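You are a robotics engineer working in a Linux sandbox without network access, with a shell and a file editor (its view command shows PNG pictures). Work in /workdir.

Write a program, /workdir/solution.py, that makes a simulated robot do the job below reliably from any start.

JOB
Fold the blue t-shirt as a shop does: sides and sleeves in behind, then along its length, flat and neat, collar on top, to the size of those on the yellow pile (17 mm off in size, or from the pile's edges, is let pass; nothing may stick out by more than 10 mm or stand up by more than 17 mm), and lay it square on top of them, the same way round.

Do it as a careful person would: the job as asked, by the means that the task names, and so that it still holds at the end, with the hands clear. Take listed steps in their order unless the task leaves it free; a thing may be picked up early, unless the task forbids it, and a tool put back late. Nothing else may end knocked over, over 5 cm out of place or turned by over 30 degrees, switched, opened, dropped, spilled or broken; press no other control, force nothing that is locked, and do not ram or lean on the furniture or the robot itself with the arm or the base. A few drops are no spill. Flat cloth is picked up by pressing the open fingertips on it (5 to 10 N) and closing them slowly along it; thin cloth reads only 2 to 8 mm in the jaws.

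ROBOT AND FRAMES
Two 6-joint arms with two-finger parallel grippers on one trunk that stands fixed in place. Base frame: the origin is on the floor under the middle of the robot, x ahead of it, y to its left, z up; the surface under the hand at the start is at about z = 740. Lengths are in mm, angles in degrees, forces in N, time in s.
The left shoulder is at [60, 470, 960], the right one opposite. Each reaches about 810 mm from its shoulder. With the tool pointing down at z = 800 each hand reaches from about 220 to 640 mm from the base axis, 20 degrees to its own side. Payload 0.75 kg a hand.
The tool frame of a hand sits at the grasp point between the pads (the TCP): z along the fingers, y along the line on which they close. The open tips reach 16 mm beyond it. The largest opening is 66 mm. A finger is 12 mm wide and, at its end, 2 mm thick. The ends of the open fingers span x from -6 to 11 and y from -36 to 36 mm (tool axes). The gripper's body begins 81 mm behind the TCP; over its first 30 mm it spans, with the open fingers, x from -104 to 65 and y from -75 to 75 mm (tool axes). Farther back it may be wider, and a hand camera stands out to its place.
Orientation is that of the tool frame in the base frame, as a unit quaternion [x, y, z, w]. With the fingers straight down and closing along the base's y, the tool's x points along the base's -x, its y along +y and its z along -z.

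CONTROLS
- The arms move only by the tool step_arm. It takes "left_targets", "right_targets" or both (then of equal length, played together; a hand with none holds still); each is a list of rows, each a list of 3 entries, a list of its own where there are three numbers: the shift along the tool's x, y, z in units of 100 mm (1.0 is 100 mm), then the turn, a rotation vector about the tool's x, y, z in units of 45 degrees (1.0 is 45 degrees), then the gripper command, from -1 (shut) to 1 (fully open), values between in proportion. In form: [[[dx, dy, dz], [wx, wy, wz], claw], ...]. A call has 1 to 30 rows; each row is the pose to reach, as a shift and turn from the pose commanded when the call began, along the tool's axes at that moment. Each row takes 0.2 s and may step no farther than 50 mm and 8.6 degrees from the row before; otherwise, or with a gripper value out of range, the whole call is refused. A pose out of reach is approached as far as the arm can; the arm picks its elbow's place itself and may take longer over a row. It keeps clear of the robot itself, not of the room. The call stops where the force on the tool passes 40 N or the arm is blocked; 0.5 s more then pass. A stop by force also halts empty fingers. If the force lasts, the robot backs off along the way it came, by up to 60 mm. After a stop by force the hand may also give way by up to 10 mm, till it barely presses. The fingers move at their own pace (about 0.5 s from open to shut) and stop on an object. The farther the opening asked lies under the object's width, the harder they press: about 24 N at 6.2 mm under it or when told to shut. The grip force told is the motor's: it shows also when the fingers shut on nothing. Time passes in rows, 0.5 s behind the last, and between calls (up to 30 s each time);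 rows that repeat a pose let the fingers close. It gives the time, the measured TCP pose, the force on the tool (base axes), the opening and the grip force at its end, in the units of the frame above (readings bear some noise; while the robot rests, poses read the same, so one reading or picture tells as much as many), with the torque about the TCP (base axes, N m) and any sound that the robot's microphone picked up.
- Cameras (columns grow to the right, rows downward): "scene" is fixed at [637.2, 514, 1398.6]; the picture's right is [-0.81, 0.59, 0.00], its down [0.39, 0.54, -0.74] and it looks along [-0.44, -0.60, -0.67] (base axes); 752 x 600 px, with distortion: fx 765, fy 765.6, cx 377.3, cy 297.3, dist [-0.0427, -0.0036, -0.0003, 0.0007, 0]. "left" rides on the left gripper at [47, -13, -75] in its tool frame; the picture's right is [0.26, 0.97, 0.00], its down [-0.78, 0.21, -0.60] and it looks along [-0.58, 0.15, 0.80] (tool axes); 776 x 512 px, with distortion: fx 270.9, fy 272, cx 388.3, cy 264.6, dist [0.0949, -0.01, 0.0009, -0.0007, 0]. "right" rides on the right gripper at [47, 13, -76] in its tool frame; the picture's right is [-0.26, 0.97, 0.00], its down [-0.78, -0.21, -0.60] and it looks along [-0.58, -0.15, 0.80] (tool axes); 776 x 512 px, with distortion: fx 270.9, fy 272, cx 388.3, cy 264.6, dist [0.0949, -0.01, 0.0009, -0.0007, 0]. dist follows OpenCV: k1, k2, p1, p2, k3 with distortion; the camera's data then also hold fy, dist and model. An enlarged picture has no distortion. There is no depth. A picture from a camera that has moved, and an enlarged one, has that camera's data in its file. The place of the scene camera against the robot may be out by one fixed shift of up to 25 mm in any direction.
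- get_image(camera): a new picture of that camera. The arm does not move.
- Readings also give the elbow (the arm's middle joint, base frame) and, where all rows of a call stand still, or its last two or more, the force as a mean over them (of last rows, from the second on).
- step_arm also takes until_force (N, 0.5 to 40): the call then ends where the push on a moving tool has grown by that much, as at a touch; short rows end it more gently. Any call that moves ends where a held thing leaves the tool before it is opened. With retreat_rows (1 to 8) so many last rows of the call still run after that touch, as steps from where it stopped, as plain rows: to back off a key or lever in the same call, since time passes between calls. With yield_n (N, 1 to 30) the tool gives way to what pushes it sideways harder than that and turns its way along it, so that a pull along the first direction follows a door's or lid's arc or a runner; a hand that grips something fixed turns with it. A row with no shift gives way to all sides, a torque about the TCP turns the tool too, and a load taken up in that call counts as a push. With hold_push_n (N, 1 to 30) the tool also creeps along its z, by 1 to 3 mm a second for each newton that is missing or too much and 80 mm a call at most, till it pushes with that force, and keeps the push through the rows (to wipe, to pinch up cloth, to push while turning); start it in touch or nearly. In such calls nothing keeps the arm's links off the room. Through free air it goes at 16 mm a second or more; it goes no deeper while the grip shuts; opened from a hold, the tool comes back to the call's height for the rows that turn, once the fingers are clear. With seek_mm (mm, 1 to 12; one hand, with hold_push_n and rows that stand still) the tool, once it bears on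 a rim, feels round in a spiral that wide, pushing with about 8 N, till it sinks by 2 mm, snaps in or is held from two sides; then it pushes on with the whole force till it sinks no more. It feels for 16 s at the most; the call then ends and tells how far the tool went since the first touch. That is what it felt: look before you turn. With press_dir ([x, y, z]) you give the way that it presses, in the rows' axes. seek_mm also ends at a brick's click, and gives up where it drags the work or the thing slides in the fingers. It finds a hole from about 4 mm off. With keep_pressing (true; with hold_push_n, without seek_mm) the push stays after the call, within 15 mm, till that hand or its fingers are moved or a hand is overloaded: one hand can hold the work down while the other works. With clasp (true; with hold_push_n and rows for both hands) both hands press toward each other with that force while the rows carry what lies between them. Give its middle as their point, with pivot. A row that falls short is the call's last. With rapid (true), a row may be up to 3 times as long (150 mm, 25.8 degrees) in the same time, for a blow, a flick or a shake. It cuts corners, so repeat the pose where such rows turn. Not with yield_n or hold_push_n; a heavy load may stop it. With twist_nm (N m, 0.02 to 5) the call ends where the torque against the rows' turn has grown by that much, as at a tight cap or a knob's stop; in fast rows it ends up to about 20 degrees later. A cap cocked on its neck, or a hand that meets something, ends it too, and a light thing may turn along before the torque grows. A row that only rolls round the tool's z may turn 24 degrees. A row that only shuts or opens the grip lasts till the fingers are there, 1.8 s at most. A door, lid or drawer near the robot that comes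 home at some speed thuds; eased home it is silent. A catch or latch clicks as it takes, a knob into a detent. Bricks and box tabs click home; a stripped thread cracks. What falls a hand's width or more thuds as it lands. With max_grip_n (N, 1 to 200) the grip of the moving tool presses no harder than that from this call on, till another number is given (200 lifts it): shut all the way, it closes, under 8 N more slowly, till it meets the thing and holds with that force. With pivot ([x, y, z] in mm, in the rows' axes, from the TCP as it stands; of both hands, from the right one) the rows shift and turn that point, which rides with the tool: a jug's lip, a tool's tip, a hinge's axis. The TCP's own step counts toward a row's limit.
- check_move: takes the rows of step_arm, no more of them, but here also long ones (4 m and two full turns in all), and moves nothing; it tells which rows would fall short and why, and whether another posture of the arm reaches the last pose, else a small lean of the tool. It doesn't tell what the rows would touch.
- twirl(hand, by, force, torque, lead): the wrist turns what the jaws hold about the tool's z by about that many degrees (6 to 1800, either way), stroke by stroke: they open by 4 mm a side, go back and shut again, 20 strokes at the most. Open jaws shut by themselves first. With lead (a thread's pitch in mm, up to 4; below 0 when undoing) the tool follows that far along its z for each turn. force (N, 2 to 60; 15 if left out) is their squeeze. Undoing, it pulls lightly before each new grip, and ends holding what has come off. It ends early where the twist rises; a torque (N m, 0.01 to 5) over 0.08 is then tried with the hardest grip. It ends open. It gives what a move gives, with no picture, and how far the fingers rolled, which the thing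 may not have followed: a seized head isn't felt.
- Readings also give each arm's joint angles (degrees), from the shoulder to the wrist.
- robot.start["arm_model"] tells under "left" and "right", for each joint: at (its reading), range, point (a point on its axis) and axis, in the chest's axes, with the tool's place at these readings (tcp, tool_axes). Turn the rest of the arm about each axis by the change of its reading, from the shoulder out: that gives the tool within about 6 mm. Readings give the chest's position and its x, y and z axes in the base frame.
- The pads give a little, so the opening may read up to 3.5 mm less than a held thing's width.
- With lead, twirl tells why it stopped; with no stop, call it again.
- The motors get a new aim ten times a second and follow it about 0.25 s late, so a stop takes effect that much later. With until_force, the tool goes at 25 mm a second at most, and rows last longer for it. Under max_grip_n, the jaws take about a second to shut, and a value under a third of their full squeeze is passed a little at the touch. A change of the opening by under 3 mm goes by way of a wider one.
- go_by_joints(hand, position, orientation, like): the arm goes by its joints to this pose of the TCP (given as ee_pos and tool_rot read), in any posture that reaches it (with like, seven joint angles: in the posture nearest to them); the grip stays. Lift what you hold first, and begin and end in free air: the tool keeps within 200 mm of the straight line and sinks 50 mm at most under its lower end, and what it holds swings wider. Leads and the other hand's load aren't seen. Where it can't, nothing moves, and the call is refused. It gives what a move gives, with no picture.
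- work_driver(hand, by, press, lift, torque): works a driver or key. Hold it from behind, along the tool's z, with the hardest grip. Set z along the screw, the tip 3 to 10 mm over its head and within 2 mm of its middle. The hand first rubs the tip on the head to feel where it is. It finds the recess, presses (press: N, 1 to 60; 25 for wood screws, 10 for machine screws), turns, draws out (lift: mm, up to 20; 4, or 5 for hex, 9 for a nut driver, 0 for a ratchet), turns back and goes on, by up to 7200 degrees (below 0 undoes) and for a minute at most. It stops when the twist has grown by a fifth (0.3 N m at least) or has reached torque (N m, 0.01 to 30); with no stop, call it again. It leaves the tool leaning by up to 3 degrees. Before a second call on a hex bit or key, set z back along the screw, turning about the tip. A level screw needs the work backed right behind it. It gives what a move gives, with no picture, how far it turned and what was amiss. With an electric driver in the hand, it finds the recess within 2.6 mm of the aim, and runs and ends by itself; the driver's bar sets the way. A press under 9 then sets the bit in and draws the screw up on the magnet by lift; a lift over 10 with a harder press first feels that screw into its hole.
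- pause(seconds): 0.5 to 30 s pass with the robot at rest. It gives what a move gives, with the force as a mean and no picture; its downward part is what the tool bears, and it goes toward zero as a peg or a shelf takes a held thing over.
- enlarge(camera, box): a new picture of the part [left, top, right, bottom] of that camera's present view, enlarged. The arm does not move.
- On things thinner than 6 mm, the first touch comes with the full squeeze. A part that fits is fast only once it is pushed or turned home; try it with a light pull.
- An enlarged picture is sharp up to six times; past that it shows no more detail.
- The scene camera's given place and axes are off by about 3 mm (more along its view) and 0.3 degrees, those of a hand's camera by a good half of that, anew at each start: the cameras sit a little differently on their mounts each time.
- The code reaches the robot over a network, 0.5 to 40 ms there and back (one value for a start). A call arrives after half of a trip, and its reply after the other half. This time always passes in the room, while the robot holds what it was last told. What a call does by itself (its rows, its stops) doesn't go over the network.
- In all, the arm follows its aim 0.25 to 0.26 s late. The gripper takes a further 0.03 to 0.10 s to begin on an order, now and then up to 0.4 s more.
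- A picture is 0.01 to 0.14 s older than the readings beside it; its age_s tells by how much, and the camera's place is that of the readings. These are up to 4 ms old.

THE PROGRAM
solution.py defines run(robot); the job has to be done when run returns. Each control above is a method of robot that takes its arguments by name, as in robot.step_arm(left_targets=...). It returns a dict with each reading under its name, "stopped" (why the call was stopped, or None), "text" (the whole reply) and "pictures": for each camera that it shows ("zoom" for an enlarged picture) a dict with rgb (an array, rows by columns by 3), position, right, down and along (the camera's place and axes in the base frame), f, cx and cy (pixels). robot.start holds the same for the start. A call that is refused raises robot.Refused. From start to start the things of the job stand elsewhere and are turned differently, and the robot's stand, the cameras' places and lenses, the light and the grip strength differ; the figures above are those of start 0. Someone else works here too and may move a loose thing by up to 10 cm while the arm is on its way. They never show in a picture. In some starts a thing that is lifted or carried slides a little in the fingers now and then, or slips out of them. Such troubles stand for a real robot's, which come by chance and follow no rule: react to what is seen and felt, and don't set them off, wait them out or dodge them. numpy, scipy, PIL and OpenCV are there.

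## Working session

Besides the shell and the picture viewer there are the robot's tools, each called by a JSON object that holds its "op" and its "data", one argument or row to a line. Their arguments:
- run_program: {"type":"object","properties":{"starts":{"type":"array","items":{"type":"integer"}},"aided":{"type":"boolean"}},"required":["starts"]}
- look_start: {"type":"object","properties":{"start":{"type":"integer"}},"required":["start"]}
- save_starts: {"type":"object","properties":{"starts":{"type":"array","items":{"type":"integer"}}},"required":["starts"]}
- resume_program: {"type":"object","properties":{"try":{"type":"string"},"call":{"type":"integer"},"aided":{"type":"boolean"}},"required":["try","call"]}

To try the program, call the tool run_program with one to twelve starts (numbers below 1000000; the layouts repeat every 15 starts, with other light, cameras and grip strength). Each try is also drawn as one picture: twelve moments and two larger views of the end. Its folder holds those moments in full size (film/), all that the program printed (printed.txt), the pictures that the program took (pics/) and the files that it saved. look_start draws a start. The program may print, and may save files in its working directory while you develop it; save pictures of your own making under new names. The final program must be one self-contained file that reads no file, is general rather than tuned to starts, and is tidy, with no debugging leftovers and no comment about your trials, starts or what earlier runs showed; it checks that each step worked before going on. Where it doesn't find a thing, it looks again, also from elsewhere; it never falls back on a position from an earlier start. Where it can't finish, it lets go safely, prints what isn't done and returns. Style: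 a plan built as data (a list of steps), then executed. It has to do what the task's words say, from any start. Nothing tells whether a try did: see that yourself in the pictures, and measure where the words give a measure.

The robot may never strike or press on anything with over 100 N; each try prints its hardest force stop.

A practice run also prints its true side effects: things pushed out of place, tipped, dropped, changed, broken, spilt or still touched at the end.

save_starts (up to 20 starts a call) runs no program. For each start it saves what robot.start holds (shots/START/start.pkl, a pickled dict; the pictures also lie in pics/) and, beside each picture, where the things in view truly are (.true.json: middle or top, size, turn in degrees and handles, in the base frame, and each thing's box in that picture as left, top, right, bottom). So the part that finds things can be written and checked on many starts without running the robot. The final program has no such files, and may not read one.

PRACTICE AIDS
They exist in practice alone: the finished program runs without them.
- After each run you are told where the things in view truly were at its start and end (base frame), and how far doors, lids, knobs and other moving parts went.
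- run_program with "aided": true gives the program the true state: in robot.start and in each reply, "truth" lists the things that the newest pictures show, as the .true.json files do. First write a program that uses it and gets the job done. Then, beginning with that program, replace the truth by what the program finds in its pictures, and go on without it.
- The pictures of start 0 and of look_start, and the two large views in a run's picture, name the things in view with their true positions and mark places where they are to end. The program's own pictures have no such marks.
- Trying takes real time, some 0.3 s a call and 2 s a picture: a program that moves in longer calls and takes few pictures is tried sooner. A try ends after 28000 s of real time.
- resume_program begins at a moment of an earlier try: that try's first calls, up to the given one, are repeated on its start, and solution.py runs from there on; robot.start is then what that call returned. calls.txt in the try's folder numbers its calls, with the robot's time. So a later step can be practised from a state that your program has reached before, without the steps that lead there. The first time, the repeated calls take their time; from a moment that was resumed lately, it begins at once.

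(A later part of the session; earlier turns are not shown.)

```bash
cd /workdir && diff old/solution_tested_119.py solution.py | head -80; grep -n "open(\|pickle\|truth" solution.py | head
```

```text
27c27
< MOST_SECONDS, FOLD_SECONDS = 330, 700
---
> MOST_SECONDS, FOLD_SECONDS = 3400, 700
873c873
<         if all(reaches(hand, *held(point + rise * UP, axes), 580) for point in (start, end) for rise in (-8, 47)):
---
>         if all(reaches(hand, *held(point + rise * UP, axes), 580) for point in (start, end) for rise in (-20, 47)):
886c886
<         arms.shift({hand: 6 * UP})
---
>         arms.shift({hand: 3 * UP})
899c899,901
<     push(arms, at(start, TABLE + 15), at(end, TABLE + 15), 30, OPEN)
---
>     # The fingertips must stay below the top of the lower shirt; they ride up as the arm stretches out.
>     z = TABLE + (9 if shift[0] > 1 else 13)
>     push(arms, at(start, z), at(end, z), 30, OPEN)
```

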